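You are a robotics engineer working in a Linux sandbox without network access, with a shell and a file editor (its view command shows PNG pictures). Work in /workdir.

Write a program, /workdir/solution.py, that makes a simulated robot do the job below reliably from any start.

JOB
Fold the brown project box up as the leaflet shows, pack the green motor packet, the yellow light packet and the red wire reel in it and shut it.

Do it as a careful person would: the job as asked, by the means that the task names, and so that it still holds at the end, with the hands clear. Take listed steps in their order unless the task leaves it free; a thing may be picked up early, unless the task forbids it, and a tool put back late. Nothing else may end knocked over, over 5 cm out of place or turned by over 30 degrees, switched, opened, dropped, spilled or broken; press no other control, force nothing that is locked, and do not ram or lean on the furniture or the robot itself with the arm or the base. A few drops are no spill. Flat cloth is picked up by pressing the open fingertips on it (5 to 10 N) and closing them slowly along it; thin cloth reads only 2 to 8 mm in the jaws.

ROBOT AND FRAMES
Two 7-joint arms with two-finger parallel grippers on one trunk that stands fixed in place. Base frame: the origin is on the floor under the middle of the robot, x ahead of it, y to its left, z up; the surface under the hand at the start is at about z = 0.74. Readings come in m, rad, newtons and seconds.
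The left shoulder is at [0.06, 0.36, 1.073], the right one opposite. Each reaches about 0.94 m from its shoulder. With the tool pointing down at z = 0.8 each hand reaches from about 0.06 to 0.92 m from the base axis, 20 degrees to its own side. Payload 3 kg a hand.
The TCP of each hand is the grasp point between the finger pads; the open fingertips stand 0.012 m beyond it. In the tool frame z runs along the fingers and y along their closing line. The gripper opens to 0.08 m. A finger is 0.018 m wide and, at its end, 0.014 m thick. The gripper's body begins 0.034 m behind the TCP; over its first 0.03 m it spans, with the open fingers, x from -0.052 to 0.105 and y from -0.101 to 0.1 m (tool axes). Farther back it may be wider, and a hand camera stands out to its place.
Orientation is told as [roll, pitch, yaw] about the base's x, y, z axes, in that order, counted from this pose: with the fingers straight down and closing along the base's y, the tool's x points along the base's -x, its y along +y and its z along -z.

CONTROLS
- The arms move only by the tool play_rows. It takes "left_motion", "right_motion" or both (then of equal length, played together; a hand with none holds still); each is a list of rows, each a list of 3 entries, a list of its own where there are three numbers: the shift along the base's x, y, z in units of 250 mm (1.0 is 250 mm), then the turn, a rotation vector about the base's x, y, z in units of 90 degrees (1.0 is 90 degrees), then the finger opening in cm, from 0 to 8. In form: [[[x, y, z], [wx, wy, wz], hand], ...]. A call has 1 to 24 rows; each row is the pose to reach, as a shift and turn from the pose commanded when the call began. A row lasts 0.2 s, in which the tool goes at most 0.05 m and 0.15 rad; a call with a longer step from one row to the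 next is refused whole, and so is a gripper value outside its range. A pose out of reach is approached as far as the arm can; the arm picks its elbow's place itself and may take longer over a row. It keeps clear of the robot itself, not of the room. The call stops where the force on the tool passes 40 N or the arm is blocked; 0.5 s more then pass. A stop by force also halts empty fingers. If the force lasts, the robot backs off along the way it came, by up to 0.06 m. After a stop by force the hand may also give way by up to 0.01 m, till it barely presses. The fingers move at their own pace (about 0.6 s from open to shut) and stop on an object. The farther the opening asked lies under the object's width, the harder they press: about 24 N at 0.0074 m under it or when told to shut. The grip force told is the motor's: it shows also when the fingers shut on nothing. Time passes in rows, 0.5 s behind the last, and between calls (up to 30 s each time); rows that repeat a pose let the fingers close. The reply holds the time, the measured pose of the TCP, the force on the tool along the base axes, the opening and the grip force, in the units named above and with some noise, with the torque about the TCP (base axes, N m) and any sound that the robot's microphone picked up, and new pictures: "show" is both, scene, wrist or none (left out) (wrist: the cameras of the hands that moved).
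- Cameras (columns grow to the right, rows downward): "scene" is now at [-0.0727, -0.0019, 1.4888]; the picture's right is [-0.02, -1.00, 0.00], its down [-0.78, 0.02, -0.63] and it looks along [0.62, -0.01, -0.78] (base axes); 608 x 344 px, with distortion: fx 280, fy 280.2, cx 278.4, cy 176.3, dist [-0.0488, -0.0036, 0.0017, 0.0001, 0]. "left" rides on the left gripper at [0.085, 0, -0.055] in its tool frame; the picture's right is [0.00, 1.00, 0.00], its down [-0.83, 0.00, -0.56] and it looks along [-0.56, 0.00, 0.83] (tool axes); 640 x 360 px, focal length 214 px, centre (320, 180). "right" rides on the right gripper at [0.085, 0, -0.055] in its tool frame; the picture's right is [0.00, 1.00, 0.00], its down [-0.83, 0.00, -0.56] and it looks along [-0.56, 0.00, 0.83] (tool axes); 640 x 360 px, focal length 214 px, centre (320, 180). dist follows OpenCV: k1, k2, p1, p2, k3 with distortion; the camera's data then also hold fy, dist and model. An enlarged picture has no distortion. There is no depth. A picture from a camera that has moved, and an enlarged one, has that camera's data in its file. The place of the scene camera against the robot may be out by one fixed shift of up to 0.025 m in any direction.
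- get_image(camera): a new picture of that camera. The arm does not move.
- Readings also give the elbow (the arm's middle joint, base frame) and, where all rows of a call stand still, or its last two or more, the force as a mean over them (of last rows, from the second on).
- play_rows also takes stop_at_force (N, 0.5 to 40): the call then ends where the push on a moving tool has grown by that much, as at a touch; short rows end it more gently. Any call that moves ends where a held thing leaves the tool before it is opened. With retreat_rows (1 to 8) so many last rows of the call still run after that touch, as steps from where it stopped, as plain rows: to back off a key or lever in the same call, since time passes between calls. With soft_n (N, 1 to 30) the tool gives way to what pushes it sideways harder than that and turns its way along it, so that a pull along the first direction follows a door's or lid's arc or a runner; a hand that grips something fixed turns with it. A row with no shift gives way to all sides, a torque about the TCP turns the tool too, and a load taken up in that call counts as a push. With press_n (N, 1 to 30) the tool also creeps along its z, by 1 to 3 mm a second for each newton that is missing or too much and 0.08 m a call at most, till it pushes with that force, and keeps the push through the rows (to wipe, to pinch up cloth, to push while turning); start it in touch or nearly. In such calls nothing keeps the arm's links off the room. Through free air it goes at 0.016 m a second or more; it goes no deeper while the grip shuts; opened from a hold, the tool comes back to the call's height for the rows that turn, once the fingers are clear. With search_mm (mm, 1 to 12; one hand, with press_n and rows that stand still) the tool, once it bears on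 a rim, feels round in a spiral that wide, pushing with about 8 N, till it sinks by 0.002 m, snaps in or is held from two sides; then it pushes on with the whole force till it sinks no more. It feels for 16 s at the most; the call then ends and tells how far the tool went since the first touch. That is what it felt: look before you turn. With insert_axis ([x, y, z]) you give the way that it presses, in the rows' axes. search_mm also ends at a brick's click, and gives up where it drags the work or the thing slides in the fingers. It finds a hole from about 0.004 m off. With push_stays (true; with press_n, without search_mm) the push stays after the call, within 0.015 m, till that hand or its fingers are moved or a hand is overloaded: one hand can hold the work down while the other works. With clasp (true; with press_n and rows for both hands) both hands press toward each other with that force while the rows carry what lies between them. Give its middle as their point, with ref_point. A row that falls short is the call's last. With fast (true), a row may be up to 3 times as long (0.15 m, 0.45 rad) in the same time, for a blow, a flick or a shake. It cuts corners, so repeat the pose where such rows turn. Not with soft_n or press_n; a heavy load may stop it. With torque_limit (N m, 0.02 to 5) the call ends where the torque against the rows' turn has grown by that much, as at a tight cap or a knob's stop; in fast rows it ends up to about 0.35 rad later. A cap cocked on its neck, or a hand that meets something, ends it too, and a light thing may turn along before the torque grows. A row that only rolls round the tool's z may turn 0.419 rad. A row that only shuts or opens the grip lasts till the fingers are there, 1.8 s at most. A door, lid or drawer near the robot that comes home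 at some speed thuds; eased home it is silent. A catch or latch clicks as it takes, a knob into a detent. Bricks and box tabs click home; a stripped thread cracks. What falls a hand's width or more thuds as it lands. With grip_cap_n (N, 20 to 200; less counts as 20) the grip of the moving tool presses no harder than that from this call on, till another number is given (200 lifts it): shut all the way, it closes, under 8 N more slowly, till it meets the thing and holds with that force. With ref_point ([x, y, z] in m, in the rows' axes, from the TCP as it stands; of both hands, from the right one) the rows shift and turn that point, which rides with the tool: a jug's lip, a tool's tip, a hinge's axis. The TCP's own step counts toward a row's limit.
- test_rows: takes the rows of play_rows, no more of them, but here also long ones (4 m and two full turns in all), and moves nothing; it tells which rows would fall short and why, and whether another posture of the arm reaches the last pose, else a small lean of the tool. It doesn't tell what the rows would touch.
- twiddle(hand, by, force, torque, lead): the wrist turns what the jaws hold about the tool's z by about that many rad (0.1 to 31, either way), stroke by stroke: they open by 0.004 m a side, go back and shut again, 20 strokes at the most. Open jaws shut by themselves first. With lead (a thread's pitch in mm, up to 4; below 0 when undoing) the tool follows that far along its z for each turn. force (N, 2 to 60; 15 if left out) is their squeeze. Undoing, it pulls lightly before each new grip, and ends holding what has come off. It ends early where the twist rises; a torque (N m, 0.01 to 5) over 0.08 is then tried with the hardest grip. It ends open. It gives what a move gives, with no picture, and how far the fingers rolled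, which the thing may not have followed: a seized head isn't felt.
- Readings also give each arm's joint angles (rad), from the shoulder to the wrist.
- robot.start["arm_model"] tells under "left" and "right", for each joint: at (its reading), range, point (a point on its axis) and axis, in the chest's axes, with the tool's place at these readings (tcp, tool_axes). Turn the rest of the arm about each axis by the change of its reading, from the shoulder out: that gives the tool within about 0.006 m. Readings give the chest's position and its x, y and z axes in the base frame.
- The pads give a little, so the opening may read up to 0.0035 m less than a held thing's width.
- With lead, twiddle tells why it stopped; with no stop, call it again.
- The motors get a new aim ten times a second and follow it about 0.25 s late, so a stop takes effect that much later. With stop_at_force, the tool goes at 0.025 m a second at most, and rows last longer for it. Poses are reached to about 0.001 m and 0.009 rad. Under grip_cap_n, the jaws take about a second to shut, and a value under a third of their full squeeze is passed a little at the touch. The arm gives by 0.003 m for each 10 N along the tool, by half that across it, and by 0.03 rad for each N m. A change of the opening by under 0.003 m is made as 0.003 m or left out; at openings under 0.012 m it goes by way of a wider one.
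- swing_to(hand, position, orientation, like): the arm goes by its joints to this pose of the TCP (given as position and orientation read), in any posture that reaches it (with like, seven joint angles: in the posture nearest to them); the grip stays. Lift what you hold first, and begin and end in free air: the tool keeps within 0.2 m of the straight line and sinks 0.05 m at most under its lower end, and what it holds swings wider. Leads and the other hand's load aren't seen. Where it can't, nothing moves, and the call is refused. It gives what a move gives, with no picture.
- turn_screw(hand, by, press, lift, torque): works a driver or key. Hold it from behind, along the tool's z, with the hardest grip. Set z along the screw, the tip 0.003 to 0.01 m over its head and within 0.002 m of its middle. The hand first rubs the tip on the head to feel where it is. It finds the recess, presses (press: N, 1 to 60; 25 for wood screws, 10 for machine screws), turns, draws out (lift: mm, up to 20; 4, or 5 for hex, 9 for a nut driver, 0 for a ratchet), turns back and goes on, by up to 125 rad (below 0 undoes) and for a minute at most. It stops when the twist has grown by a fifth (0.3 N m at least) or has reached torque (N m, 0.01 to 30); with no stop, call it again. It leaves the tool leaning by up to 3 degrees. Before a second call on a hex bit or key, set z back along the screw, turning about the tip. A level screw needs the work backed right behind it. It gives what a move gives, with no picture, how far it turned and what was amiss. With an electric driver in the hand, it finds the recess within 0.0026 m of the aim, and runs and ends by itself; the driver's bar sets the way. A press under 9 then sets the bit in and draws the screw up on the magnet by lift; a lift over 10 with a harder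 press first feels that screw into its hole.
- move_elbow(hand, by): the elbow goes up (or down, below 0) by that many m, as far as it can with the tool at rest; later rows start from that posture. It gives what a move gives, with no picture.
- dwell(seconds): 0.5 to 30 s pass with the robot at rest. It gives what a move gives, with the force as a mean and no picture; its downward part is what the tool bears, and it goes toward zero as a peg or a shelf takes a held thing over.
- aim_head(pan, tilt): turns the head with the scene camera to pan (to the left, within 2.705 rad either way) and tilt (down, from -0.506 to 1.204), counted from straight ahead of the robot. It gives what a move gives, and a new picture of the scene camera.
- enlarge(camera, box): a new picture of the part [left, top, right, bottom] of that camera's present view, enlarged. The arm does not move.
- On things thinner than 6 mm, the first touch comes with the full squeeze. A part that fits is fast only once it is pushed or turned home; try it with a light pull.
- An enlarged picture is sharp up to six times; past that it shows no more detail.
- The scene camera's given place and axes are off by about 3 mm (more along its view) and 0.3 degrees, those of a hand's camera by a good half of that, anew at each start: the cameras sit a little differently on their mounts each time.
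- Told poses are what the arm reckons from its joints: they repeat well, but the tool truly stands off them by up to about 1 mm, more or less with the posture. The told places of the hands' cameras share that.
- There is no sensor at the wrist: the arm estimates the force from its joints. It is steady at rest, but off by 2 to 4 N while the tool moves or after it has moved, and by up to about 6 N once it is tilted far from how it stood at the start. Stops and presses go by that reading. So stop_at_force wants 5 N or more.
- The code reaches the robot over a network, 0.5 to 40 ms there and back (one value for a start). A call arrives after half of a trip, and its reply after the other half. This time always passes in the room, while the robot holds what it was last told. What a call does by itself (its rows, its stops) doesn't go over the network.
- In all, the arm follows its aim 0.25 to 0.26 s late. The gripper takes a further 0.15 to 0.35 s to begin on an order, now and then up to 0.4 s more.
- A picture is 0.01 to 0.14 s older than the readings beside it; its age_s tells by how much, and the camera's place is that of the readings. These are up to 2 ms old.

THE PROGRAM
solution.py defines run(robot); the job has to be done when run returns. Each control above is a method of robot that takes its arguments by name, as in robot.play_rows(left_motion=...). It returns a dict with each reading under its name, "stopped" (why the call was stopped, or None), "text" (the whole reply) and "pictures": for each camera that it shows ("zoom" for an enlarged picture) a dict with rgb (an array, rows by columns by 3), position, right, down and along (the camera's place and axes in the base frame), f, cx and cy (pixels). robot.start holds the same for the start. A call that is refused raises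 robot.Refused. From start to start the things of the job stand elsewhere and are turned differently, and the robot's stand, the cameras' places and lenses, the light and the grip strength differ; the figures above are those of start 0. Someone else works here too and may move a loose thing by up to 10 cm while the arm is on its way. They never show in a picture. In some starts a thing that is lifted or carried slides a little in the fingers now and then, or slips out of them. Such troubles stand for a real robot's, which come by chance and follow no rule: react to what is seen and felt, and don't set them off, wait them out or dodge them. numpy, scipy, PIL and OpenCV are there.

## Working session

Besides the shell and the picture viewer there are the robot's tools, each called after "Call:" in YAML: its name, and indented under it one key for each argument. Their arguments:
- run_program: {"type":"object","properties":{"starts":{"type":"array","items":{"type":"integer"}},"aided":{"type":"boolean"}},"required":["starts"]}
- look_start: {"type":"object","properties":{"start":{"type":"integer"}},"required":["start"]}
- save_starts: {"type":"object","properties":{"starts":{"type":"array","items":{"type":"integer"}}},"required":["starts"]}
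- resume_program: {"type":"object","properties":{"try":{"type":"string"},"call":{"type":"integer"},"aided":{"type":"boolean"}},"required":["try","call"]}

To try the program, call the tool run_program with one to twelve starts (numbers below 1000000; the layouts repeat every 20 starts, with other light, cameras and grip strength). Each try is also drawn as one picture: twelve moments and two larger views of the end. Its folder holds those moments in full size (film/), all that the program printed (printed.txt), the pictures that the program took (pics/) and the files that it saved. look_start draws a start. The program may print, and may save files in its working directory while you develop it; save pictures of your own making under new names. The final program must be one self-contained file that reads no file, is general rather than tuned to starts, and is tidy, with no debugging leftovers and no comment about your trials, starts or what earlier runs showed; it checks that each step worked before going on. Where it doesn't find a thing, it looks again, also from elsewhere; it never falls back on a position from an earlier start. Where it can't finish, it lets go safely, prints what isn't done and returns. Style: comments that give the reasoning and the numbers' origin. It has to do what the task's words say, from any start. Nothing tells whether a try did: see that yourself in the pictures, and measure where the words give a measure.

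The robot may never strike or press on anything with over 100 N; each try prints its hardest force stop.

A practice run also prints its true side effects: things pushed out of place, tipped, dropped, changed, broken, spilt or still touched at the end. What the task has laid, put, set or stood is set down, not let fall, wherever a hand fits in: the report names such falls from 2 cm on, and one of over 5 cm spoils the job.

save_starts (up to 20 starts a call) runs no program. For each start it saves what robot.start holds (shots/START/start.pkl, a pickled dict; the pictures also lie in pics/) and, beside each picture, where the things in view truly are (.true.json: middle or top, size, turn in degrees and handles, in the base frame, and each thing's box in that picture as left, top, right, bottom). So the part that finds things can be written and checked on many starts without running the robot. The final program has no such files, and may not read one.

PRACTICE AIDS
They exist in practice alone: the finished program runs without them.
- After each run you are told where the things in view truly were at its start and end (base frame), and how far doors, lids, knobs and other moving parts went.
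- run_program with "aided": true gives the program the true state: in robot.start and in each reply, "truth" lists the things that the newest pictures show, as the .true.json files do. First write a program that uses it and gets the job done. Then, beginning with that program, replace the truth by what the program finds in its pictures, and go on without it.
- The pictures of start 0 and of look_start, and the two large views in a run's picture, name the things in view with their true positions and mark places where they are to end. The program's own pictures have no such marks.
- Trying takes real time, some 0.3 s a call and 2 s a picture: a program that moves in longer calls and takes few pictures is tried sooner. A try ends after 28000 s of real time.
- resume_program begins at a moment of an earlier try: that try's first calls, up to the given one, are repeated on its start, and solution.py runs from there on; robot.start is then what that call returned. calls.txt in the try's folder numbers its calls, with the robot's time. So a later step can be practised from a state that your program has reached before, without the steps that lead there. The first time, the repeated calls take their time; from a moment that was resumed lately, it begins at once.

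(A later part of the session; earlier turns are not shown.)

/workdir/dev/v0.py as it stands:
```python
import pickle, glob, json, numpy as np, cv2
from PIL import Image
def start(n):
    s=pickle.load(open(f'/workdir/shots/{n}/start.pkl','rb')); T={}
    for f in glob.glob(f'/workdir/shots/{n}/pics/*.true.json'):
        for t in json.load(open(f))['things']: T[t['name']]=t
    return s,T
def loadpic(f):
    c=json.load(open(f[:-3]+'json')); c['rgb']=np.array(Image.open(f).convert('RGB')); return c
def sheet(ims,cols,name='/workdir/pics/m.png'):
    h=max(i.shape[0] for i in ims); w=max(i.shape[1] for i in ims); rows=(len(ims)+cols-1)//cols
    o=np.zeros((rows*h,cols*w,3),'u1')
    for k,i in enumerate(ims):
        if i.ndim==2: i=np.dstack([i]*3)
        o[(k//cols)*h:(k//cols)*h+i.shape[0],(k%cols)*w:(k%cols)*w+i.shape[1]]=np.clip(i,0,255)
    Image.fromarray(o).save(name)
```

```bash
cd /workdir && cat src/b_view.py src/c_model.py src/d_find.py
```

```text
# ---------------------------------------------------------------- pictures

class View:
    """A picture with its camera. `fix` corrects the camera's mount: a shift and a turn (rad) in
    its own axes."""

    def __init__(self, picture, fix):
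        self.picture, self.fix = picture, fix
        self.rgb = picture['rgb'].astype(np.float32)
        self.axes = np.array([picture['right'], picture['down'], picture['along']])
        self.place = 1000 * np.array(picture['position'])
        # Ratios of the channels don't change with shade, and a colour cast only shifts their logs.
        red, green, blue = np.log(cv2.GaussianBlur(self.rgb, (0, 0), 0.8) + 4).transpose(2, 0, 1)
        self.hue = np.dstack([red - green, green - blue])
        self.brown = red - blue
        self.light = np.log(self.rgb.mean(2) + 4)

    def project(self, points, fix=None):
        fix = self.fix if fix is None else fix
        d = ((points - self.place) @ self.axes.T - fix[:3]) @ matrix(fix[3:])
        xy = d[..., :2] / np.maximum(d[..., 2:], 1.0)
        k1, k2, p1, p2, _ = self.picture.get('dist', np.zeros(5))
        x, y = np.moveaxis(np.clip(xy, -2, 2), -1, 0)
        r2 = x * x + y * y
        xy = xy * (1 + k1 * r2 + k2 * r2 * r2)[..., None] + np.stack(
            [2 * p1 * x * y + p2 * (r2 + 2 * x * x), p1 * (r2 + 2 * y * y) + 2 * p2 * x * y], -1)
        return self.picture['f'] * xy + [self.picture['cx'] - 0.5, self.picture['cy'] - 0.5]

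    def on_plane(self, uv, z):
        """The point at height z that shows at this pixel."""
        eye = self.place + self.fix[:3] @ self.axes
        to_base = matrix(self.fix[3:]).T @ self.axes
        aim = np.zeros(2)
        for _ in range(5):
            aim += (uv - self.project(eye + 500 * np.r_[aim, 1] @ to_base)) / self.picture['f']
        ray = np.r_[aim, 1] @ to_base
        return eye + ray * (z - eye[2]) / min(ray[2], -1e-3)

    def scale(self, point):
        """Pixels per mm at that point."""
        return self.picture['f'] / max((point - self.place) @ self.axes[2], 30.0)

    @staticmethod
    def sample(image, uv):
        """The image at these pixels, nan outside it."""
        if image.ndim == 3:
            return np.stack([View.sample(layer, uv) for layer in image.transpose(2, 0, 1)], -1)
        return ndimage.map_coordinates(image, [uv[..., 1], uv[..., 0]], order=1, cval=np.nan)


# ---------------------------------------------------------------- the blank

def whole(*half):
    """An outline from its right half."""
    return np.array([*half, *[(-x, y) for x, y in half[::-1]]], float)


def panels():
    """name: (parent, a point of the crease, the crease's direction, convex outline) of the flat
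    blank, measured in rectified close-ups. The card is 3 thick and bends about its middle."""
    found = {'floor': (None, (0, 0), (1, 0), whole((89, -56.6), (89, 56.6))),
             'front wall': ('floor', (0, -56.6), (-1, 0), whole((90.3, -99.6), (90.3, -56.6))),
             'wall top': ('front wall', (0, -99.6), (-1, 0), whole((86.5, -106.5), (86.5, -99.6))),
             'inner wall': ('wall top', (0, -106.5), (-1, 0), whole((83.7, -145.5), (86.5, -106.5))),
             'back wall': ('floor', (0, 56.6), (1, 0), whole((89, 56.6), (89, 99.6))),
             'lid': ('back wall', (0, 99.6), (1, 0), whole((84.7, 99.6), (84.7, 202.7))),
             'flap': ('lid', (0, 202.7), (1, 0), whole((79, 202.7), (67, 237.3)))}
    for s, end in ((-1, 'near '), (1, 'far ')):
        for name, parent, point, axis, outline in (
                ('side', 'floor', (89, 0), (0, -s), ((89, -53), (131.5, -53), (131.5, 53), (89, 53))),
                ('front ear', end + 'side', (0, -53), (-1, 0),
                 ((93, -53), (93, -107.6), (121, -107.6), (130, -87), (130, -53))),
                ('back ear', end + 'side', (0, 53), (1, 0),
                 ((93, 53), (130, 53), (130, 86), (120.5, 103.5), (93, 103.5))),
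                ('tab', 'inner wall', (0, -145.5), (-1, 0), ((32, -145.5), (34, -148.7), (66, -148.7), (68, -145.5))),
                ('wing', 'lid', (84.7, 0), (0, -s),
                 ((84.7, 105), (98, 111.5), (110, 128), (120, 146.5), (120, 183), (84.7, 196)))):
            found[end + name] = (parent, (s * point[0], point[1]), axis, np.array(outline, float) * [s, 1])
    return found


PANELS = panels()


def folded(angles):
    """name: (R, t) that takes a panel from the flat blank to its place at these crease angles."""
    placed = {None: (np.eye(3), np.zeros(3))}
    for name, (parent, point, axis, _) in PANELS.items():
        R, t = placed[parent]
        turn = matrix(np.radians(angles.get(name, 0.0)) * np.array([*axis, 0.0]))
        point = np.array([*point, 1.5])
        placed[name] = (R @ turn, R @ (point - turn @ point) + t)
    return placed


def slab(outline, height):
    return np.array([[x, y, z] for z in (0.0, height) for x, y in outline])


def silhouette(view, solids):
    cover = np.zeros(view.light.shape, np.uint8)
    for corners in solids:
        uv = np.clip(view.project(corners), -5000, 5000)
        cv2.fillConvexPoly(cover, cv2.convexHull(np.round(16 * uv).astype(np.int32)), 1, shift=4)
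    return cover


def rim(view, solids):
    """Points along the joint silhouette of convex solids, given by their corners.

    Each is (solid, corner, next corner, share of the way between them) and comes with its
    outward normal in the picture."""
    points, normals, pixels = [], [], []
    for k, corners in enumerate(solids):
        uv = np.clip(view.project(corners), -5000, 5000)
        hull = cv2.convexHull(uv.astype(np.float32), returnPoints=False).ravel()
        for i, j in zip(hull, np.roll(hull, -1)):
            along = uv[j] - uv[i]
            count = int(np.linalg.norm(along) / 5)
            for share in (np.arange(count) + 0.5) / max(count, 1):
                points.append((k, i, j, share))
                normals.append(np.array([along[1], -along[0]]) / np.linalg.norm(along))
                pixels.append(uv[i] + share * along)
    points, normals, pixels = np.reshape(points, (-1, 4)), np.reshape(normals, (-1, 2)), np.reshape(pixels, (-1, 2))
    cover = silhouette(view, solids).astype(np.float32)
    free = np.all([view.sample(cover, pixels + d * normals) < 0.1 for d in (2.5, 5, 8)], 0)
    return points[free], normals[free]


def on_rim(points, solids):
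    first = np.cumsum([0] + [len(s) for s in solids])[points[:, 0].astype(int)]
    corners, share = np.vstack(solids), points[:, 3:]
    return corners[first + points[:, 1].astype(int)] * (1 - share) + corners[first + points[:, 2].astype(int)] * share


def edge_offsets(image, uv, normals, reach, contrast):
    """How far along each normal `image` falls most steeply; nan where it falls by less than
    `contrast`, as where a hand is in the way."""
    steps = np.arange(-reach - 3, reach + 3.01, 0.5)
    across = normals[:, ::-1] * [1, -1]
    profile = np.mean([View.sample(image, (uv + t * across)[:, None] + steps[:, None] * normals[:, None])
                       for t in (-2, 0, 2)], 0)
    seen = ~np.isnan(profile).any(1)
    profile = np.nan_to_num(profile)
    slope = -ndimage.gaussian_filter1d(profile, 2, axis=1, order=1, mode='nearest')
    rows, at = np.arange(len(uv)), slope[:, 6:-6].argmax(1) + 6
    before, peak, after = (slope[rows, at + d] for d in (-1, 0, 1))
    fine = np.clip((after - before) / (2 * np.maximum(2 * peak - before - after, 1e-9)), -1, 1)
    seen &= (profile[rows, at - 6] - profile[rows, at + 6] > contrast) & (peak >= np.maximum(before, after))
    return np.where(seen, steps[at] + 0.5 * fine, np.nan)


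def align(views, shape, start, spread, reaches, contrast=0.17):
    """Moves a model onto the edges in pictures (robust Gauss-Newton).

    views: (view, image that is high on the thing, its camera's fix as a function of the unknowns).
    shape: the model's solids as a function of the unknowns, which are held to `start` by `spread`.
    reaches: how far edges are sought in each round, in mm.
    Returns the unknowns and, for each view, the share of the rim that has an edge within 1.5 mm."""
    start, spread = np.array(start, float), np.array(spread, float)
    x = start.copy()
    for reach in reaches:
        nudged = [x + 0.01 * d for d in np.diag(spread)]
        solids, others = shape(x), [shape(y) for y in nudged]
        rows, misses = [], []
        for view, image, fix in views:
            view.fix = fix(x)
            points, normals = rim(view, solids)
            if not len(points):
                return x, np.zeros(len(views))
            places = on_rim(points, solids)
            uv, scale = view.project(places), view.scale(places.mean(0))
            misses.append(edge_offsets(image, uv, normals, max(2.5, round(reach * scale)), contrast) / scale)
            rows.append(np.transpose([((view.project(on_rim(points, s), fix(y)) - uv) * normals).sum(1)
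                                      for s, y in zip(others, nudged)]) / (0.01 * scale))
        # Neighbouring points share their errors: a picture is worth some 60 measurements to 1 mm.
        worth = np.concatenate([~np.isnan(miss) * min(1, 60 / len(miss)) for miss in misses])
        J, miss, step = np.vstack(rows), np.nan_to_num(np.concatenate(misses)), np.zeros(len(x))
        for soft in (reach, reach / 2, reach / 4, reach / 4):
            weight = worth / (1 + ((miss - J @ step) / max(soft, 0.8)) ** 2) ** 2
            step = np.linalg.solve(J.T @ (weight[:, None] * J) + np.eye(len(x)),
                                   J.T @ (weight * miss) - (x - start) / spread)
        x = x + step * spread
    return x, np.array([np.mean(abs(miss - J @ step) < 1.5) for miss, J in zip(misses, rows)])


def box_solids(frame, angles):
    placed = folded(angles)
    return [frame.place(slab(panel[3], 3.0) @ placed[name][0].T + placed[name][1]) for name, panel in PANELS.items()]


# ---------------------------------------------------------------- finding things

# Hues are log(red / green) and log(green / blue). The card's is given against the table's.
CARD_HUE = np.array([0.15, 0.18])
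MIDDLE = 44.0       # Y of the flat blank's middle


def card_and_table(hue):
    """Where hues, counted from the table's, are those of card and of bare table. Card that lies
    in the shade of card is up to twice as brown; the robot is grey, so less brown than the table."""
    brown = hue @ CARD_HUE / (CARD_HUE @ CARD_HUE)
    off = abs(hue @ [CARD_HUE[1], -CARD_HUE[0]]) / np.linalg.norm(CARD_HUE)
    return (brown > 0.5) & (brown < 2.4) & (off < 0.1), (abs(brown) < 0.27) & (off < 0.05), brown < -0.35


class BoxView:
    """A picture of the box, to be held against the model."""

    def __init__(self, view, table_hue):
        self.view = view
        self.card, self.bare, robot = card_and_table(view.hue - table_hue)
        self.patches = ndimage.label(self.card)[0]
        self.brown = np.where(ndimage.binary_opening(robot), np.nan, view.brown)
        self.cut = self.brown - view.light / 2      # cut edges are both browner and darker than faces

    def misfit(self, frame, angles, slack=0):
        """The area (mm2) where card shows in place of table or table in place of card, leaving out
        what lies within `slack` pixels of the model's outline. Brown that hangs together with
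        nothing in that outline, as the leaflet's drawings, is not the box's."""
        cover = silhouette(self.view, box_solids(frame, angles))
        kernel = np.ones((2 * slack + 1,) * 2, np.uint8)
        ours = np.bincount(self.patches[self.card & (cover > 0)], minlength=self.patches.max() + 1) > 0
        wrong = self.bare & (cv2.erode(cover, kernel) > 0) | ours[self.patches] & (cv2.dilate(cover, kernel) == 0)
        return wrong.sum() / self.view.scale(frame.c) ** 2

    def cut_edges(self, frame, angles, names):
        """The length (mm) over which these panels' edges lie on lines that look like cut edges."""
        total, scale = 0.0, self.view.scale(frame.c)
        for name, corners in zip(PANELS, box_solids(frame, angles)):
            if name not in names:
                continue
            uv = self.view.project(corners.reshape(2, -1, 3).mean(0))
            for a, b in zip(uv, np.roll(uv, -1, 0)):
                length = np.linalg.norm(b - a)
                pieces = int(length / scale / 8)      # the flutes make a dash every 8 mm or so
                if pieces:
                    line = np.linspace(a, b, 8 * pieces).reshape(pieces, 8, 2)
                    normal = (b - a)[::-1] * [1, -1] / length
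                    left, on, right = (View.sample(self.cut, line + 3.2 * scale * d * normal).mean(1) for d in (-1, 0, 1))
                    total += 8 * np.nansum(np.clip((on - np.maximum(left, right)) / 0.2, 0, 1))
        return total

    def crease(self, frame, angles, name):
        """The angle of that crease that fits best."""
        moving = {name}
        for panel, (parent, *_) in PANELS.items():
            if parent in moving:
                moving.add(panel)

        def fit(angle):
            tried = {**angles, name: angle}
            return self.cut_edges(frame, tried, moving) - self.misfit(frame, tried) / 10
        rough = max(np.arange(-14 if 'ear' in name else 0, 126, 2.0), key=fit)
        return max(rough + np.arange(-1.5, 2, 0.5), key=fit)

    def place(self, frame, angles, loose, reaches):
        """The box's frame, with the `loose` creases left some play, and the share of its outline that fits."""
        def shape(x):
            return box_solids(Frame(*x[:3]), {**angles, **dict(zip(loose, x[3:]))})
        x, share = align([(self.view, self.brown, lambda x: self.view.fix)], shape,
                         [*frame.c[:2], frame.yaw, *map(angles.get, loose)],
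                         [reaches[0], reaches[0], reaches[0] / 2] + [3] * len(loose), reaches)
        return Frame(*x[:3]), share[0]


class TopView:
    """The table as seen from straight above, with rows along x and columns along y."""
    STEP = 4.0

    def __init__(self, view):
        x, y = np.meshgrid(np.arange(120, 1100, self.STEP), np.arange(-700, 700, self.STEP), indexing='ij')
        self.xy, self.eye = np.dstack([x, y]), view.place
        uv = view.project(np.dstack([x, y, np.full_like(x, TABLE)]))
        hue = np.nan_to_num(view.sample(view.hue, uv), nan=9.0)
        light = np.nan_to_num(view.sample(ndimage.gaussian_filter(view.light, 1), uv))
        # Most of what lies in front of the robot is bare table, so the commonest hue is its hue.
        ahead = (abs(x - 570) < 200) & (abs(y) < 380)
        self.table_hue = np.median(hue[ahead], 0)
        for _ in range(6):
            like = np.linalg.norm(hue - self.table_hue, axis=2) < 0.07
            self.table_hue = hue[like & ahead].mean(0)
        self.card = card_and_table(hue - self.table_hue)[0]
        # The floor has the table's hue but little more than half its brightness.
        self.bare = card_and_table(ndimage.gaussian_filter(hue - self.table_hue, (1, 1, 0)))[1] & (
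            light > np.median(light[like & ahead]) - 0.3)

    def cell(self, point):
        cell = np.round((np.asarray(point)[..., :2] - self.xy[0, 0]) / self.STEP).astype(int)
        return np.clip(cell, 0, np.array(self.card.shape) - 1)

    def cover(self, frame, angles):
        """The cells that the box hides from the camera."""
        mask = np.zeros(self.card.shape, np.uint8)
        for corners in box_solids(frame, angles):
            shadow = self.eye + (corners - self.eye) * (TABLE - self.eye[2]) / (corners[:, 2:] - self.eye[2])
            cv2.fillConvexPoly(mask, cv2.convexHull(self.cell(shadow)[:, ::-1].astype(np.int32)), 1)
        return mask > 0

    def box(self, angles, near):
        """The box's rough place, by matching the shape that it would show at `near`, and the share
        of that shape that matches."""
        best, half = (0.0, None), 62
        row, column = self.cell(near)
        card = np.pad(self.card, half).astype(np.float32)
        for yaw in range(0, 360, 5):
            shift = about('z', yaw)[:2, 1] * MIDDLE
            mask = np.pad(self.cover(Frame(*(self.xy[row, column] - shift), yaw), angles), half)
            mask = mask[row:row + 2 * half + 1, column:column + 2 * half + 1]
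            pattern = 2.0 * mask - ndimage.binary_dilation(mask, iterations=5)
            score = cv2.matchTemplate(card, pattern.astype(np.float32), cv2.TM_CCORR) / mask.sum()
            if score.max() > best[0]:
                best = (score.max(), Frame(*(self.xy[np.unravel_index(score.argmax(), score.shape)] - shift), yaw))
        return best[::-1]

    def room(self, frame, spots):
        """The x of the table's front edge and, for each cell, how far it is from the other edges
        and from all but the job's things."""
        ours = self.cover(frame, {})
        for spot in spots:
            ours |= np.linalg.norm(self.xy - spot[:2], axis=2) < 45
        table = ndimage.binary_opening(self.bare, iterations=2)
        # The things' shadows count as table too.
        parts, _ = ndimage.label(table | ndimage.binary_dilation(ours, iterations=4))
        free = parts == parts[tuple(self.cell(frame.c))]
        edge = ((free & table).sum(1) > 200 / self.STEP).argmax()
        free[:edge + 4] = True
        free = ndimage.binary_closing(np.pad(free, 2, 'edge'), iterations=2)[2:-2, 2:-2]
        # The table's front face and its rounded edge show as the first 20 mm.
        return self.xy[edge, 0, 0] + 20, ndimage.distance_transform_edt(free) * self.STEP


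# A thing's pixels are those whose hue, weighed by `tint`, passes `least`: about halfway between its
# own and those of card and table. The slots keep 4 mm between things, fingers and walls.
Item = namedtuple('Item', 'name size tint least hand slot')
ITEMS = (Item('green motor packet', (58, 38, 20), (-1.0, 0.0), 0.15, 'left', (38, -13)),
         Item('yellow light packet', (55, 36, 18), (-0.3, 1.0), 0.5, 'left', (-38, -13)),
         Item('red wire reel', (42, 42, 20), (1.0, -0.6), 0.27, 'right', (0, 32)))
Found = namedtuple('Found', 'frame size')       # the frame's X runs along the thing's length


def item_solid(frame, size, floor):
    if size[0] == size[1]:
        # Only the reel's label and wire are red; its white flanges stand 3 mm beyond them.
        outline = (size[0] / 2 - 3) * unit(np.arange(0, 360, 30)).T
    else:
        outline = whole((size[0] / 2, -size[1] / 2), (size[0] / 2, size[1] / 2))
    return frame.place(slab(outline, size[2]) + [0, 0, floor])


def overlap(a, b):
    """Shared area over joint area of two convex outlines."""
    a, b = (cv2.convexHull(np.float32(points)) for points in (a, b))
    shared = cv2.intersectConvexConvex(a, b)[0]
    return shared / max(cv2.contourArea(a) + cv2.contourArea(b) - shared, 1.0)


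def find_item(view, item, near, within, floor=0.0):
    """The thing of that colour and shape that lies within this distance of `near`, or None."""
    tints = {other: view.hue @ np.float32(other.tint) - other.least for other in ITEMS}
    tint = tints[item]
    mask = (tint > 0) & (tint == np.max(list(tints.values()), 0)) & (view.light > 2.6)
    gap = max(1, round(3 * view.scale(near)))           # bridges the lettering
    parts, _ = ndimage.label(ndimage.binary_dilation(ndimage.binary_opening(mask), iterations=gap))
    length, width, height = item.size
    lying = [item.size] if length == width else [item.size, (length, height, width)]
    best = (0.6, None)
    for k, window in enumerate(ndimage.find_objects(parts), 1):
        pixels = np.argwhere(mask[window] & (parts[window] == k))[:, ::-1] + [window[1].start, window[0].start]
        if len(pixels) < 15:
            continue
        hull = cv2.convexHull(np.float32(pixels))[:, 0]
        middle = (hull.min(0) + hull.max(0)) / 2
        for size in lying:
            place = view.on_plane(middle, TABLE + floor + size[2] / 2)
            if np.linalg.norm((place - near)[:2]) > within:
                continue
            for yaw in range(0, 180, 10):
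                frame = Frame(*place[:2], yaw)
                # A packet is taken to stand on its side only where that fits clearly better.
                score = overlap(hull, view.project(item_solid(frame, size, floor))) - 0.08 * (size != item.size)
                if score > best[0]:
                    best = (score, Found(frame, size))
    if best[1] is None:
        return None
    frame, size = best[1]
    x, _ = align([(view, tint, lambda x: view.fix)], lambda x: [item_solid(Frame(*x), size, floor)],
                 [*frame.c[:2], frame.yaw], (3, 3, 8), (4, 3, 2), 0.2)
    return Found(Frame(*x), size)
```

```bash
cd /workdir; ls dev; cat dev/build; cat dev/dry3.py; cat dev/hook.py 2>/dev/null
```

```text
build
core.py
dry.py
dry2.py
dry3.py
e1.py
e2.py
e3.py
e4.py
e5.py
e6.py
e7.py
e8.py
ed.py
hook.py
lg
lib0.py
lib1.py
lk.py
mk
mont.py
q1.py
q2.py
q3.py
rect.py
shut59.py
src_table_order
steps.py
t1.py
t2.py
t3.py
v0.py
v1.py
v2.py
v3.py
v4.py
x1.py
#!/usr/bin/env python3
# build [final] [until=WORDS] [from=RUNDIR:WORDS] [v] [extra=FILE]
import sys, glob, re
o=dict((a.split('=',1)+[1])[:2] for a in sys.argv[1:])
s=''.join(open(f).read() for f in sorted(glob.glob('/workdir/src/?_*.py')))
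if 'final' not in o:
    states=[]
    for spec in o.get('from','').split(',') if 'from' in o else []:
        run,frm=spec.split(':'); f=sorted(glob.glob('/workdir/runs/%s/state_*%s*.b64'%(run,frm.replace(' ','_'))))[0]; states.append((open(f).read(),frm)); print(f)
    s+='\n\nSTATES=%r\nUNTIL=%r\nVERBOSE=%r\n'%(states,o.get('until'),int(o.get('v',0)))+open('/workdir/dev/hook.py').read()
    if 'extra' in o: s+=open('/workdir/dev/'+o['extra']).read()
compile(s,'solution.py','exec'); open('/workdir/solution.py','w').write(s); print(len(s.split('\n')),'lines')
# dry3.py "x,y;x,y" [words]: least arm clearance / hand gap / joint margin per step, elbows at their top
import sys,glob; src=open('/workdir/dev/dry.py').read(); exec(src[:src.index("class Dry")])
import os
SW=float(os.environ.get('SWL',0)),float(os.environ.get('SWR',0))
def swivel(m,q,h):
    P=fk(m,q)[2]; u=P[5]-P[0]; u/=np.linalg.norm(u); e=P[3]-P[0]; side=np.cross([0,0,1],u); side/=np.linalg.norm(side); up=np.cross(u,side)
    return np.arctan2(e@side,e@up)*(1 if h=='left' else -1)
def ik2(m,q,p,R,h):
    want=np.radians(SW[h=='right'])
    for it in range(30):
        p1,R1,P,A=fk(m,q); s=swivel(m,q,h); e=np.r_[p-p1,Rot.from_matrix(R@R1.T).as_rotvec(),.2*(want-s)]
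        if np.abs(e).max()<1e-3: break
        J=np.vstack([np.cross(A,p1-P).T,A.T,[.2*(swivel(m,q+1e-4*d,h)-s)/1e-4 if k<4 else 0 for k,d in enumerate(np.eye(7))]])
        dq=J.T@np.linalg.solve(J@J.T+1e-4*np.eye(7),e); q=q+dq*min(1,.4/np.abs(dq).max())
    lo,hi=np.array(m['range']).T; g=np.minimum(q-lo,hi-q)[3:]
    return q,np.degrees(g.min())-99*(np.abs(e[:6]).max()>.004),int(g.argmin())+4
def mn(m,q,p,R,like=None):
    for it in range(60):
        p1,R1,P,A=fk(m,q); e=np.r_[p-p1,Rot.from_matrix(R@R1.T).as_rotvec()]
        if np.abs(e).max()<3e-4 and (like is None or it>30): break
        J=np.vstack([np.cross(A,p1-P).T,A.T]); Ji=J.T@np.linalg.inv(J@J.T+1e-4*np.eye(6)); dq=Ji@e
        if like is not None and it<30: dq+=.3*(np.eye(7)-Ji@J)@(like-q)
        q=q+dq*min(1,.15/np.abs(dq).max())
    lo,hi=np.array(m['range']).T; g=np.minimum(q-lo,hi-q)
    return q,np.degrees(g.min())-99*(np.abs(e).max()>.004),int(g.argmin())+1
def call(s,control,hand,like,**k):
    q=s.aim[hand]; q0=St.q[hand]; St.q[hand]=s.readings[hand+'_joint angles']=mn(M[hand],np.array(like),ns['tcp'](q)/1e3,q.R,np.array(like))[0]
    St.sw+='*%s%.0f'%(hand[0],max(np.linalg.norm(fk(M[hand],q0+t*(St.q[hand]-q0))[0]*1e3-ns['tcp'](q)) for t in(.25,.5,.75)))
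ns={}; exec(''.join(open(f).read() for f in sorted(glob.glob('/workdir/src/?_*.py'))),ns); globals().update({k:ns[k] for k in('Frame','Bench','Job','Arms','Found','ITEMS','SIDE')})
S=pickle.load(open('/workdir/shots/0/start.pkl','rb')); M=S['arm_model']
class St: sw=''
def pts(q):
    T=lambda P:q.p+(np.c_[P[:,:2],-P[:,2]])@q.R.T
    return T(BODY),T(hand(q.o))
def play(s,ways,**k):
    rows=s.rows(ways); n=len(next(iter(rows.values())))
    for i in range(n):
        for h in rows: s.aim[h]=rows[h][i]
        for h in rows:
            q=s.aim[h]; St.q[h],mg,j=mn(M[h],St.q[h],ns['tcp'](q)/1e3,q.R); s.readings[h+'_joint angles']=St.q[h]; St.lim=min(St.lim,(mg,h[0]+str(j)))
        A,B=pts(s.aim['left']),pts(s.aim['right']); CA,CB=caps(M['left'],St.q['left'],'left'),caps(M['right'],St.q['right'],'left')
        ta,tb=cKDTree(np.vstack(A)),cKDTree(np.vstack(B))
        St.gap=min(St.gap,(ta.query(np.vstack(B),distance_upper_bound=60)[0].min(),St.n))
        St.arm=min(St.arm,(min((np.linalg.norm(CA[:,None,:3]-CB[None,:,:3],axis=2)-CA[:,3:]-CB[:,3]).min(),(tb.query(CA[:,:3])[0]-CA[:,3]).min(),(ta.query(CB[:,:3])[0]-CB[:,3]).min()),St.n))
        P=St.box.local(np.vstack(A+B)); St.ext=np.maximum(St.ext,[(P[:,0]-.25*P[:,2]).max(),P[P[:,2]<48,1].max(initial=0),-P[P[:,2]<48,1].min(initial=0)])
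    St.n+=1; return False
Arms.play=play; Arms.wait=lambda s,t:0; Arms.sync=lambda s,h:0; Arms.call=call
_pose=Arms.pose
def pose(s,h):
    if not hasattr(s,'aim'): return _pose(s,h)
    f=sys._getframe(1).f_code.co_name; q=s.aim[h]
    return q._replace(o=St.item.size[1]) if f=='pick' else q
Arms.pose=pose
def lag(s,h):
    f=sys._getframe(1).f_code.co_name
    return np.array([0,0,7.]) if f=='hold' else 4.4*sys._getframe(1).f_locals['outward'] if f=='press_edge' else np.zeros(3)
Arms.lag=lag
NOM={'side':89,'ear':90,'front wall':47,'wing':95,'flap':54,'back wall':46,'lid':float(os.environ.get('LID',17))}
def look(s,*c):
    for k in c: s.angles[k]=89 if k=='lid' and s.angles.get('lid',0)>50 else [a for w,a in NOM.items() if w in k.replace('near','')][0]
Bench.look=look
class R: start=S
for at in sys.argv[1].split(';'):
    j=Job(R); j.box=j.work=St.box=Frame(*map(float,at.split(',')),0); j.arms.clicks=2; St.q={h:np.array(M[h]['at']) for h in M}; St.lim=St.gap=St.arm=(999,0); St.n=0; St.ext=np.zeros(3); j.stand_back(); out=[St.sw]; yaw=float(os.environ.get('YAW',0)); j.box=Frame(*(j.work.point(0,44)+eval(os.environ.get('OFF','0,0,0'))-44*ns['about']('z',yaw)[:,1])[:2],yaw)
    for st in list(j.steps())[2:]:
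        if 'pack' in st[0] or len(sys.argv)>2 and not any(w in st[0] for w in sys.argv[2].split(',')): continue
        St.lim=St.gap=St.arm=(999,0); St.n=0; St.ext=np.zeros(3); St.sw=''; st[1](0)
        out.append(''.join(w[0] for w in st[0].split() if w!='the')+St.sw+(':%.0f@%d'%St.arm)*int(St.arm[0]<50)+(' g%.0f@%d'%St.gap)*int(St.gap[0]<35)+(' L%.0f%s'%St.lim)*int(St.lim[0]<12)+(' E%d,%d,%d'%tuple(St.ext))*('EXT' in os.environ))
    print(at,' | '.join(out),flush=True)


# ================= development hook (not part of the final program)
import pickle, zlib, base64, os
np.set_printoptions(precision=1, suppress=True, linewidth=250)
OURS = ['brown project box'] + [i.name for i in ITEMS]
class Dev: n = 0; truth = {}; fresh = set(); log = open('log.txt', 'w'); t = 0; job = None; frm = None
def L(*a): print('#%d t%.0f' % (Dev.n, Dev.t), *a, file=Dev.log, flush=True)
def tname(n): return 'brown project box ' + n.replace('near wing', 'left lid wing').replace('far wing', 'right lid wing').replace('near ', 'left ').replace('far ', 'right ').replace('flap', 'lid flap')
def ab(n): return {'floor': 'FL', 'flap': 'Fp', 'lid': 'Li', 'far wing': 'fW', 'near wing': 'nW'}.get(n) or ''.join(w[0] if w in ('near', 'far') else w[0].upper() for w in n.split())
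def tangles(): return {n: Dev.truth[tname(n)]['now'] for n in PANELS if tname(n) in Dev.truth}
def tbox():
    b = Dev.truth.get('brown project box')
    return b and Frame(b['centre'][0] * 1000, b['centre'][1] * 1000, b['yaw'])
def note(r):
    Dev.t = r.get('time_s', Dev.t); Dev.fresh = set()
    for t in r.get('truth') or []:
        old = Dev.truth.get(t['name'])
        if old and t['name'] in OURS and np.linalg.norm(np.subtract(t['centre'], old['centre'])) > .02 and min(np.linalg.norm(np.subtract(t['centre'], Dev.job.arms.readings[h + '_position'])) for h in SIDE) > .05 and 'inside' not in t['name']:
            L('MOVED', t['name'], old['centre'], t['centre'])
        Dev.truth[t['name']] = t; Dev.fresh.add(t['name'])
_call = Arms.call
def call(self, control, **a):
    r = _call(self, control, **a); Dev.n += 1; note(r)
    if r.get('stopped'): L('STOP', r['stopped'][:110], hands())
    for l in r['text'].split('\n'):
        if l.startswith('heard'): L(l[:100])
    if control == 'play_rows':
        for l in r['text'].split('\n'):
            if not re.match(r'(left_|right_|chest|head|time_s|heard|stopped|truth|(left|right) joints allow|played|nothing)', l) and l.strip(): L('TEXT', l[:300])
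    if VERBOSE and control in ('play_rows', 'dwell'): L('   ', hands(), angs(), joints(self) if VERBOSE > 1 else '')
    return r
Arms.call = call
_play = Arms.play
def joints(self): return ' '.join('%s[%s] e%s' % (h[0], I(np.degrees(self.readings[h + '_joint angles'])), I(1000 * np.array(self.readings[h + '_elbow']))) for h in SIDE)
def play(self, ways, **k):
    try: return _play(self, ways, **k)
    except Upset as u:
        if 'short' in str(u):
            L('SHORT', hands(), 'lag', [I(self.lag(h)) for h in ways], joints(self))
            try: L('TEST', self.robot.test_rows(**{h + '_motion': [[[0, 0, 0], [0, 0, 0], self.aim[h].o / 10]] for h in ways})['text'][:400]); Dev.n += 1
            except Exception as e: L('TEST', e)
        raise
Arms.play = play
I = lambda v: ','.join('%d' % round(x) for x in v)
def hands():
    j = Dev.job; F = tbox() or j.box
    return ' '.join('%s %s o%.0f F%s' % (h[0], I(F.local(j.arms.pose(h).p)), j.arms.pose(h).o, I(np.array(j.arms.readings[h + '_contact_force']) @ F.R)) for h in SIDE)
def angs(): return ' '.join('%s%.0f' % (ab(n), a) for n, a in tangles().items() if abs(a) > 1.5 and not (n in Dev.job.locked and abs(a - 90) < 3.5))
def err():
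    j = Dev.job; T = tbox()
    return 'box %s y%.1f' % (I(j.box.c[:2]), j.box.yaw) + (' e%s %.1f' % (T.local(j.box.c)[:2], wrap(j.box.yaw - T.yaw)) + (' TILT%g' % Dev.truth['brown project box']['tilt'] if Dev.truth['brown project box']['tilt'] else '') if T else '')
_place = BoxView.place
def place(self, frame, angles, loose, reaches):
    r = _place(self, frame, angles, loose, reaches); Dev.share = r[1]; Dev.mis = self.misfit(r[0], angles, 4); return r
BoxView.place = place
_look = Bench.look
def look(self, *creases):
    self.follow(); before = dict(box=(*self.box.c[:2], self.box.yaw), angles=dict(self.angles), loose=self.loose(), creases=creases, fix=self.fix['scene'], hue=self.table_hue, held=bool(self.held))
    try: _look(self, *creases)
    finally:
        T = tangles(); B = tbox()
        pickle.dump(dict(before, truth=T, tbox=B and (*B.c[:2], B.yaw)), open('look_%03d.pkl' % Dev.n, 'wb'))
        L('look', err(), 'sh%.2f mis%.0f' % (Dev.share, Dev.mis), ' '.join('%s=%.0f/%s' % (ab(n), self.angles.get(n, 0), '%.0f' % T[n] if n in T else '?') for n in creases), '|', angs() if creases else '')
Bench.look = look
_align = align
def align(views, *a, **k):
    x, s = _align(views, *a, **k)
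    if len(views) > 3: L('calib', (100 * s).round(), x[3:6], x[6:9] * 1000, x[9:12], x[15:18])
    return x, s
_find = find_item
def find_item(view, item, near, within, floor=0.0):
    f = _find(view, item, near, within, floor); t = Dev.truth.get(item.name)
    L('find', item.name.split()[0], 'f%.0f' % view.picture['f'], f and '%s y%.0f h%d' % (I(f.frame.c[:2]), f.frame.yaw, f.size[2]), t and f and 'e%s %.0f' % (f.frame.c[:2] - np.array(t['centre'][:2]) * 1000, wrap(2 * (f.frame.yaw - t['yaw'])) / 2), t and 'z%.0f t%g' % (t['centre'][2] * 1000 - 740, t['tilt']))
    return f
Job.find_item = staticmethod(find_item)
_edge = Folder.press_edge
def press_edge(self, *a):
    f = _edge(self, *a); L('edge felt %.1f' % f, hands()); return f
Folder.press_edge = press_edge
_print = print
def print(*a, **k):
    if 'file' not in k: L('PRINT', *a)
    _print(*a, **k)
def freeze(j):
    fr = lambda F: F and (*F.c[:2], F.yaw)
    return dict(n=Dev.n, t=Dev.t, fix=j.fix, hue=j.table_hue, box=fr(j.box), angles=j.angles, locked=j.locked, work=fr(j.work), edge=j.edge, room=None if j.room is None else np.clip(j.room, 0, 100).astype('u1'),
                found={i.name: (fr(f.frame), f.size) for i, f in j.found.items() if f}, held=j.held and (*j.held[:2], tuple(j.held[2]), fr(j.held[3])), aim={h: tuple(q) for h, q in j.arms.aim.items()}, clicks=j.arms.clicks,
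                scene=j.scene and {k: v for k, v in j.scene.picture.items() if k != 'rgb'}, truth=Dev.truth)
def thaw(j, s):
    Dev.n = s['n']; Dev.truth = s['truth']; j.fix = s['fix']; j.table_hue = s['hue']; j.box = Frame(*s['box']); j.angles = s['angles']; j.locked = s['locked']; j.work = Frame(*s['work']); j.edge = s['edge']; j.room = s['room'].astype(float)
    j.found = {i: Found(Frame(*s['found'][i.name][0]), s['found'][i.name][1]) for i in ITEMS if i.name in s['found']}
    j.held = s['held'] and (*s['held'][:2], Pose(*s['held'][2]), Frame(*s['held'][3])); j.arms.aim = {h: Pose(*q) for h, q in s['aim'].items()}; j.arms.clicks = s['clicks']
    j.scene = View(dict(s['scene'], rgb=np.full((344, 608, 3), 99, 'u1')), j.fix['scene']); j.top = TopView(j.scene)
_attempt = Bench.attempt
def attempt(self, what, *a, **k):
    if Dev.job is None:
        Dev.job = self; note(self.arms.readings)
        if STATES and self.arms.readings['time_s'] > 0:
            ss = [(pickle.loads(zlib.decompress(base64.b64decode(s))), w) for s, w in STATES]
            s, Dev.frm = min(ss, key=lambda sw: sum(np.linalg.norm(sw[0]['aim'][h][0] - self.arms.pose(h).p) for h in SIDE) + abs(sw[0].get('t', Dev.t) - Dev.t))
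            thaw(self, s)
    if Dev.frm and Dev.frm not in what: return
    Dev.frm = None
    open('state_%03d_%s.b64' % (Dev.n, what.replace(' ', '_')), 'wb').write(base64.b64encode(zlib.compress(pickle.dumps(freeze(self)))))
    if UNTIL and UNTIL in what: L('END', err(), angs()); raise StopIteration
    L('==', what, joints(self.arms) if VERBOSE else ''); _attempt(self, what, *a, **k)
    if 'things' in what: L('work', I(self.work.c[:2]), 'edge', self.edge, err())
Bench.attempt = attempt
_run = run
def run(robot):
    try: _run(robot)
    except StopIteration: return
    Dev.job.box_view(Dev.job.box, 60); B = tbox()
    L('FINAL', err(), angs(), B and [(I(B.local(np.array(t['centre']) * 1000)), t['tilt']) for t in [Dev.truth.get(i.name) for i in ITEMS] if t])
```

```bash
cd /workdir && cat dev/dry.py | head -60; cat dev/lk.py; cat dev/lg; cat dev/ed.py; cat dev/x1.py
```

```text
# offline run of solution.py with a perfect robot: prints the least gap between the hands and the least height of hand body/camera
import sys, json, glob, pickle, numpy as np
from scipy.spatial import cKDTree
from scipy.spatial.transform import Rotation as Rot
DOWN=np.diag([-1.,1,-1])
def boxpts(x0,x1,y0,y1,w0,w1,d=7):
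    g=[np.linspace(a,b,max(2,int((b-a)/d)+1)) for a,b in((x0,x1),(y0,y1),(w0,w1))]
    P=np.array(np.meshgrid(*g,indexing='ij')).reshape(3,-1).T
    k=np.zeros(len(P),bool)
    for i in range(3): k|=(P[:,i]==g[i][0])|(P[:,i]==g[i][-1])
    return P[k]
def cyl(r,w0,w1): return np.array([[r*np.cos(a),r*np.sin(a),w] for a in np.linspace(0,6.28,36) for w in np.arange(w0,w1+1,10)])
BODY=np.vstack([boxpts(-20,20,-102,102,46,70),boxpts(-29,29,-102,102,70,110),boxpts(-52,-29,-13,13,57,93),cyl(44,120,170),cyl(50,180,290)]+
   [[[x,y,w] for x,w in((77,75),(96,68),(110,81),(90,94),(93,80),(60,100),(45,105)) for y in(-14,0,14)]])
def hand(o):
    f=np.vstack([boxpts(-8.7,8.7,o/2,o/2+14,0,18),boxpts(-9,9,o/2+5,o/2+20,18,30),boxpts(-10.5,10.5,o/2+5,o/2+26,30,46)])
    return np.vstack([f,f*[1,-1,1]])
def fk(m,q):
    R=np.eye(3); t=np.zeros(3); P=[]; A=[]
    for p,a,d in zip(np.array(m['point']),np.array(m['axis']),np.array(q)-m['at']):
        P.append(R@p+t); A.append(R@a); Q=Rot.from_rotvec(a*d).as_matrix(); t=t+R@(p-Q@p); R=R@Q
    z=np.array([0,0,1.073])
    return R@m['tcp']+t+z,R@np.array(m['tool_axes']).T,np.array(P)+z,np.array(A)
def ik(m,q,p,R):
    lo,hi=np.array(m['range']).T
    for it in range(40):
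        p1,R1,P,A=fk(m,q); e=np.r_[p-p1,Rot.from_matrix(R@R1.T).as_rotvec()]
        if np.abs(e).max()<2e-4: break
        J=np.vstack([np.cross(A,p1-P).T,A.T]); Ji=J.T@np.linalg.inv(J@J.T+2e-4*np.eye(6)); dq=Ji@e+(it<2)*(np.eye(7)-Ji@J)@np.array([0,0,-.3*q[2],0,-.1*q[4],0,0]); q=np.clip(q+dq*min(1,.15/np.abs(dq).max()),lo,hi)
    return q,np.abs(e).max(),min((q-lo).min(),(hi-q).min()),int(np.argmin(np.minimum(q-lo,hi-q)))+1
def caps(m,q,h):
    _,_,P,A=fk(m,q); P=P*1000; s=A[5]*(1 if h=='right' else -1); W=P[5]; f=(W-P[3])/np.linalg.norm(W-P[3]); C=[]
    for a,b,r in((W+85*s,W+85*s-130*f,42),(W+50*s,W-20*s,52),(P[3],W-200*f,65),(W-200*f,W+85*s-130*f,45)):
        C+=[np.r_[a+(b-a)*t,r] for t in np.linspace(0,1,6)]
    return np.array(C)
class Dry:
    class Refused(Exception): pass
    def __init__(s,start,box=None):
        s.start=pickle.load(open(f'/workdir/shots/{start}/start.pkl','rb')); T={}
        for f in glob.glob(f'/workdir/shots/{start}/pics/*.true.json'):
            for t in json.load(open(f))['things']: T[t['name']]=t
        if box: T['brown project box'].update(centre=[box[0],box[1],.741],yaw=box[2])
        s.start['truth']=list(T.values()); s.r=dict(s.start); s.r.update(stopped=None,text=''); s.n=0; s.t=0
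        s.st={h:[np.array(s.start[h+'_position']),Rot.from_euler('xyz',s.start[h+'_orientation']).as_matrix()@DOWN,80] for h in('left','right')}
        s.m=s.start['arm_model']; s.q={h:np.array(s.m[h]['at']) for h in s.m}
    def pts(s,h,q):
        p,R,o=q; T=lambda P:p*1000+(np.c_[P[:,:2],12-P[:,2]])@R.T
        return T(BODY),T(hand(o))
    def play_rows(s,left_motion=None,right_motion=None,**kw):
        M={h:m for h,m in(('left',left_motion),('right',right_motion)) if m}; q0={h:list(s.st[h]) for h in s.st}; s.n+=1
        tip=(999,0); gap=(999,0); low=999; ag=(999,0); lim=(9,'')
        for i in range(len(next(iter(M.values())))):
            for h,m in M.items():
                q=[q0[h][0]+np.array(m[i][0])*.25,Rot.from_rotvec(np.array(m[i][1])*np.pi/2).as_matrix()@q0[h][1],m[i][2]*10]
                if not kw.get('fast') and np.linalg.norm(q[0]-s.st[h][0])>.0501: print('  !! long row',s.n)
                s.st[h]=q; s.q[h],e,mg,j=ik(s.m[h],s.q[h],q[0],q[1]); lim=min(lim,(mg-(e>.002),h+str(j)))
            A,B=s.pts('left',s.st['left']),s.pts('right',s.st['right'])
            d=cKDTree(np.vstack(A)).query(np.vstack(B),distance_upper_bound=60)[0].min(); gap=min(gap,(d,i)); low=min(low,A[0][:,2].min()-740,B[0][:,2].min()-740)
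            tip=min(tip,(float(min(A[1][:,2].min(),B[1][:,2].min())-740),i))
            CA,CB=caps(s.m['left'],s.q['left'],'left'),caps(s.m['right'],s.q['right'],'right')
# lk.py RUNDIR N... : overlay of stored looks
exec(open('/workdir/dev/v0.py').read())
import sys,re
for f in('a_base','b_view','c_model','d_find'): exec(open(f'/workdir/src/{f}.py').read())
np.set_printoptions(precision=1,suppress=True,linewidth=200)
def picof(run,n):
    # the picture of call n
    calls=[l.split() for l in open(run+'/calls.txt')]
    zs=[int(c[0]) for c in calls if c[-1]=='enlarge' and c[0].isdigit()]
    fs=sorted(glob.glob(run+'/pics/*_zoom.png'),key=lambda f:int(re.findall(r'(\d+)_zoom',f)[0]))
    k=zs.index(n); return fs[k-len(zs)] if len(fs)<len(zs) else fs[k]
def load(run,n):
    s=pickle.load(open(run+'/look_%03d.pkl'%n,'rb')); v=View(loadpic(picof(run,n)),s['fix']); return s,BoxView(v,s['hue'])
def overlay(B,F,A):
    im=(255*(B.view.rgb/255)**.7).astype('u1').copy(); cover=silhouette(B.view,box_solids(F,A))>0
    im[B.card&~cover]=(255,0,0); im[B.bare&cover]=(0,0,255)
    for c in box_solids(F,A):
        uv=B.view.project(c.reshape(2,-1,3).mean(0)); cv2.polylines(im,[np.round(uv*16).astype('i4')],True,(0,255,0),1,cv2.LINE_AA,4)
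    return im
if __name__=='__main__':
    run=sorted(glob.glob('/workdir/runs/%s*'%sys.argv[1]))[0]; ims=[]
    for n in map(int,sys.argv[2:]):
        s,B=load(run,n); ims.append(overlay(B,Frame(*s['tbox']),{**s['angles'],**s['truth']}))
    sheet(ims,2 if len(ims)>1 else 1)
#!/bin/bash
# lg RUN START FROM TO
f=$(ls -d /workdir/runs/$1*_start$2)/log.txt
sed -n "/$3/,/${4:-NEVER}/p" $f | sed 's/stopped in //; s/the force on the tool //; s/(the readings are.*now //; s/; the commanded pose[^l]*l[i ]* l /  l /; s/PRINT While trying to /! /' | cut -c1-${W:-190}
def sub(f,a,b):
    p='/workdir/'+(f if '/' in f else 'src/'+[x for x in __import__('os').listdir('/workdir/src') if x.startswith(f+'_')][0]); s=open(p).read()
    assert s.count(a)>=1,(f,a); open(p,'w').write(s.replace(a,b))
    if s.count(a)>1: print('note: %d matches'%s.count(a),a[:50])
def cut(f,a,b,new):
    p='/workdir/'+(f if '/' in f else 'src/'+[x for x in __import__('os').listdir('/workdir/src') if x.startswith(f+'_')][0]); s=open(p).read()
    i=s.index(a); j=s.index(b,i) if b else len(s); open(p,'w').write(s[:i]+new+s[j:])
_pl = Arms.play
def play2(self, ways, **k):
    try: return _pl(self, ways, **k)
    except Upset: raise StopIteration
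Arms.play = play2
```

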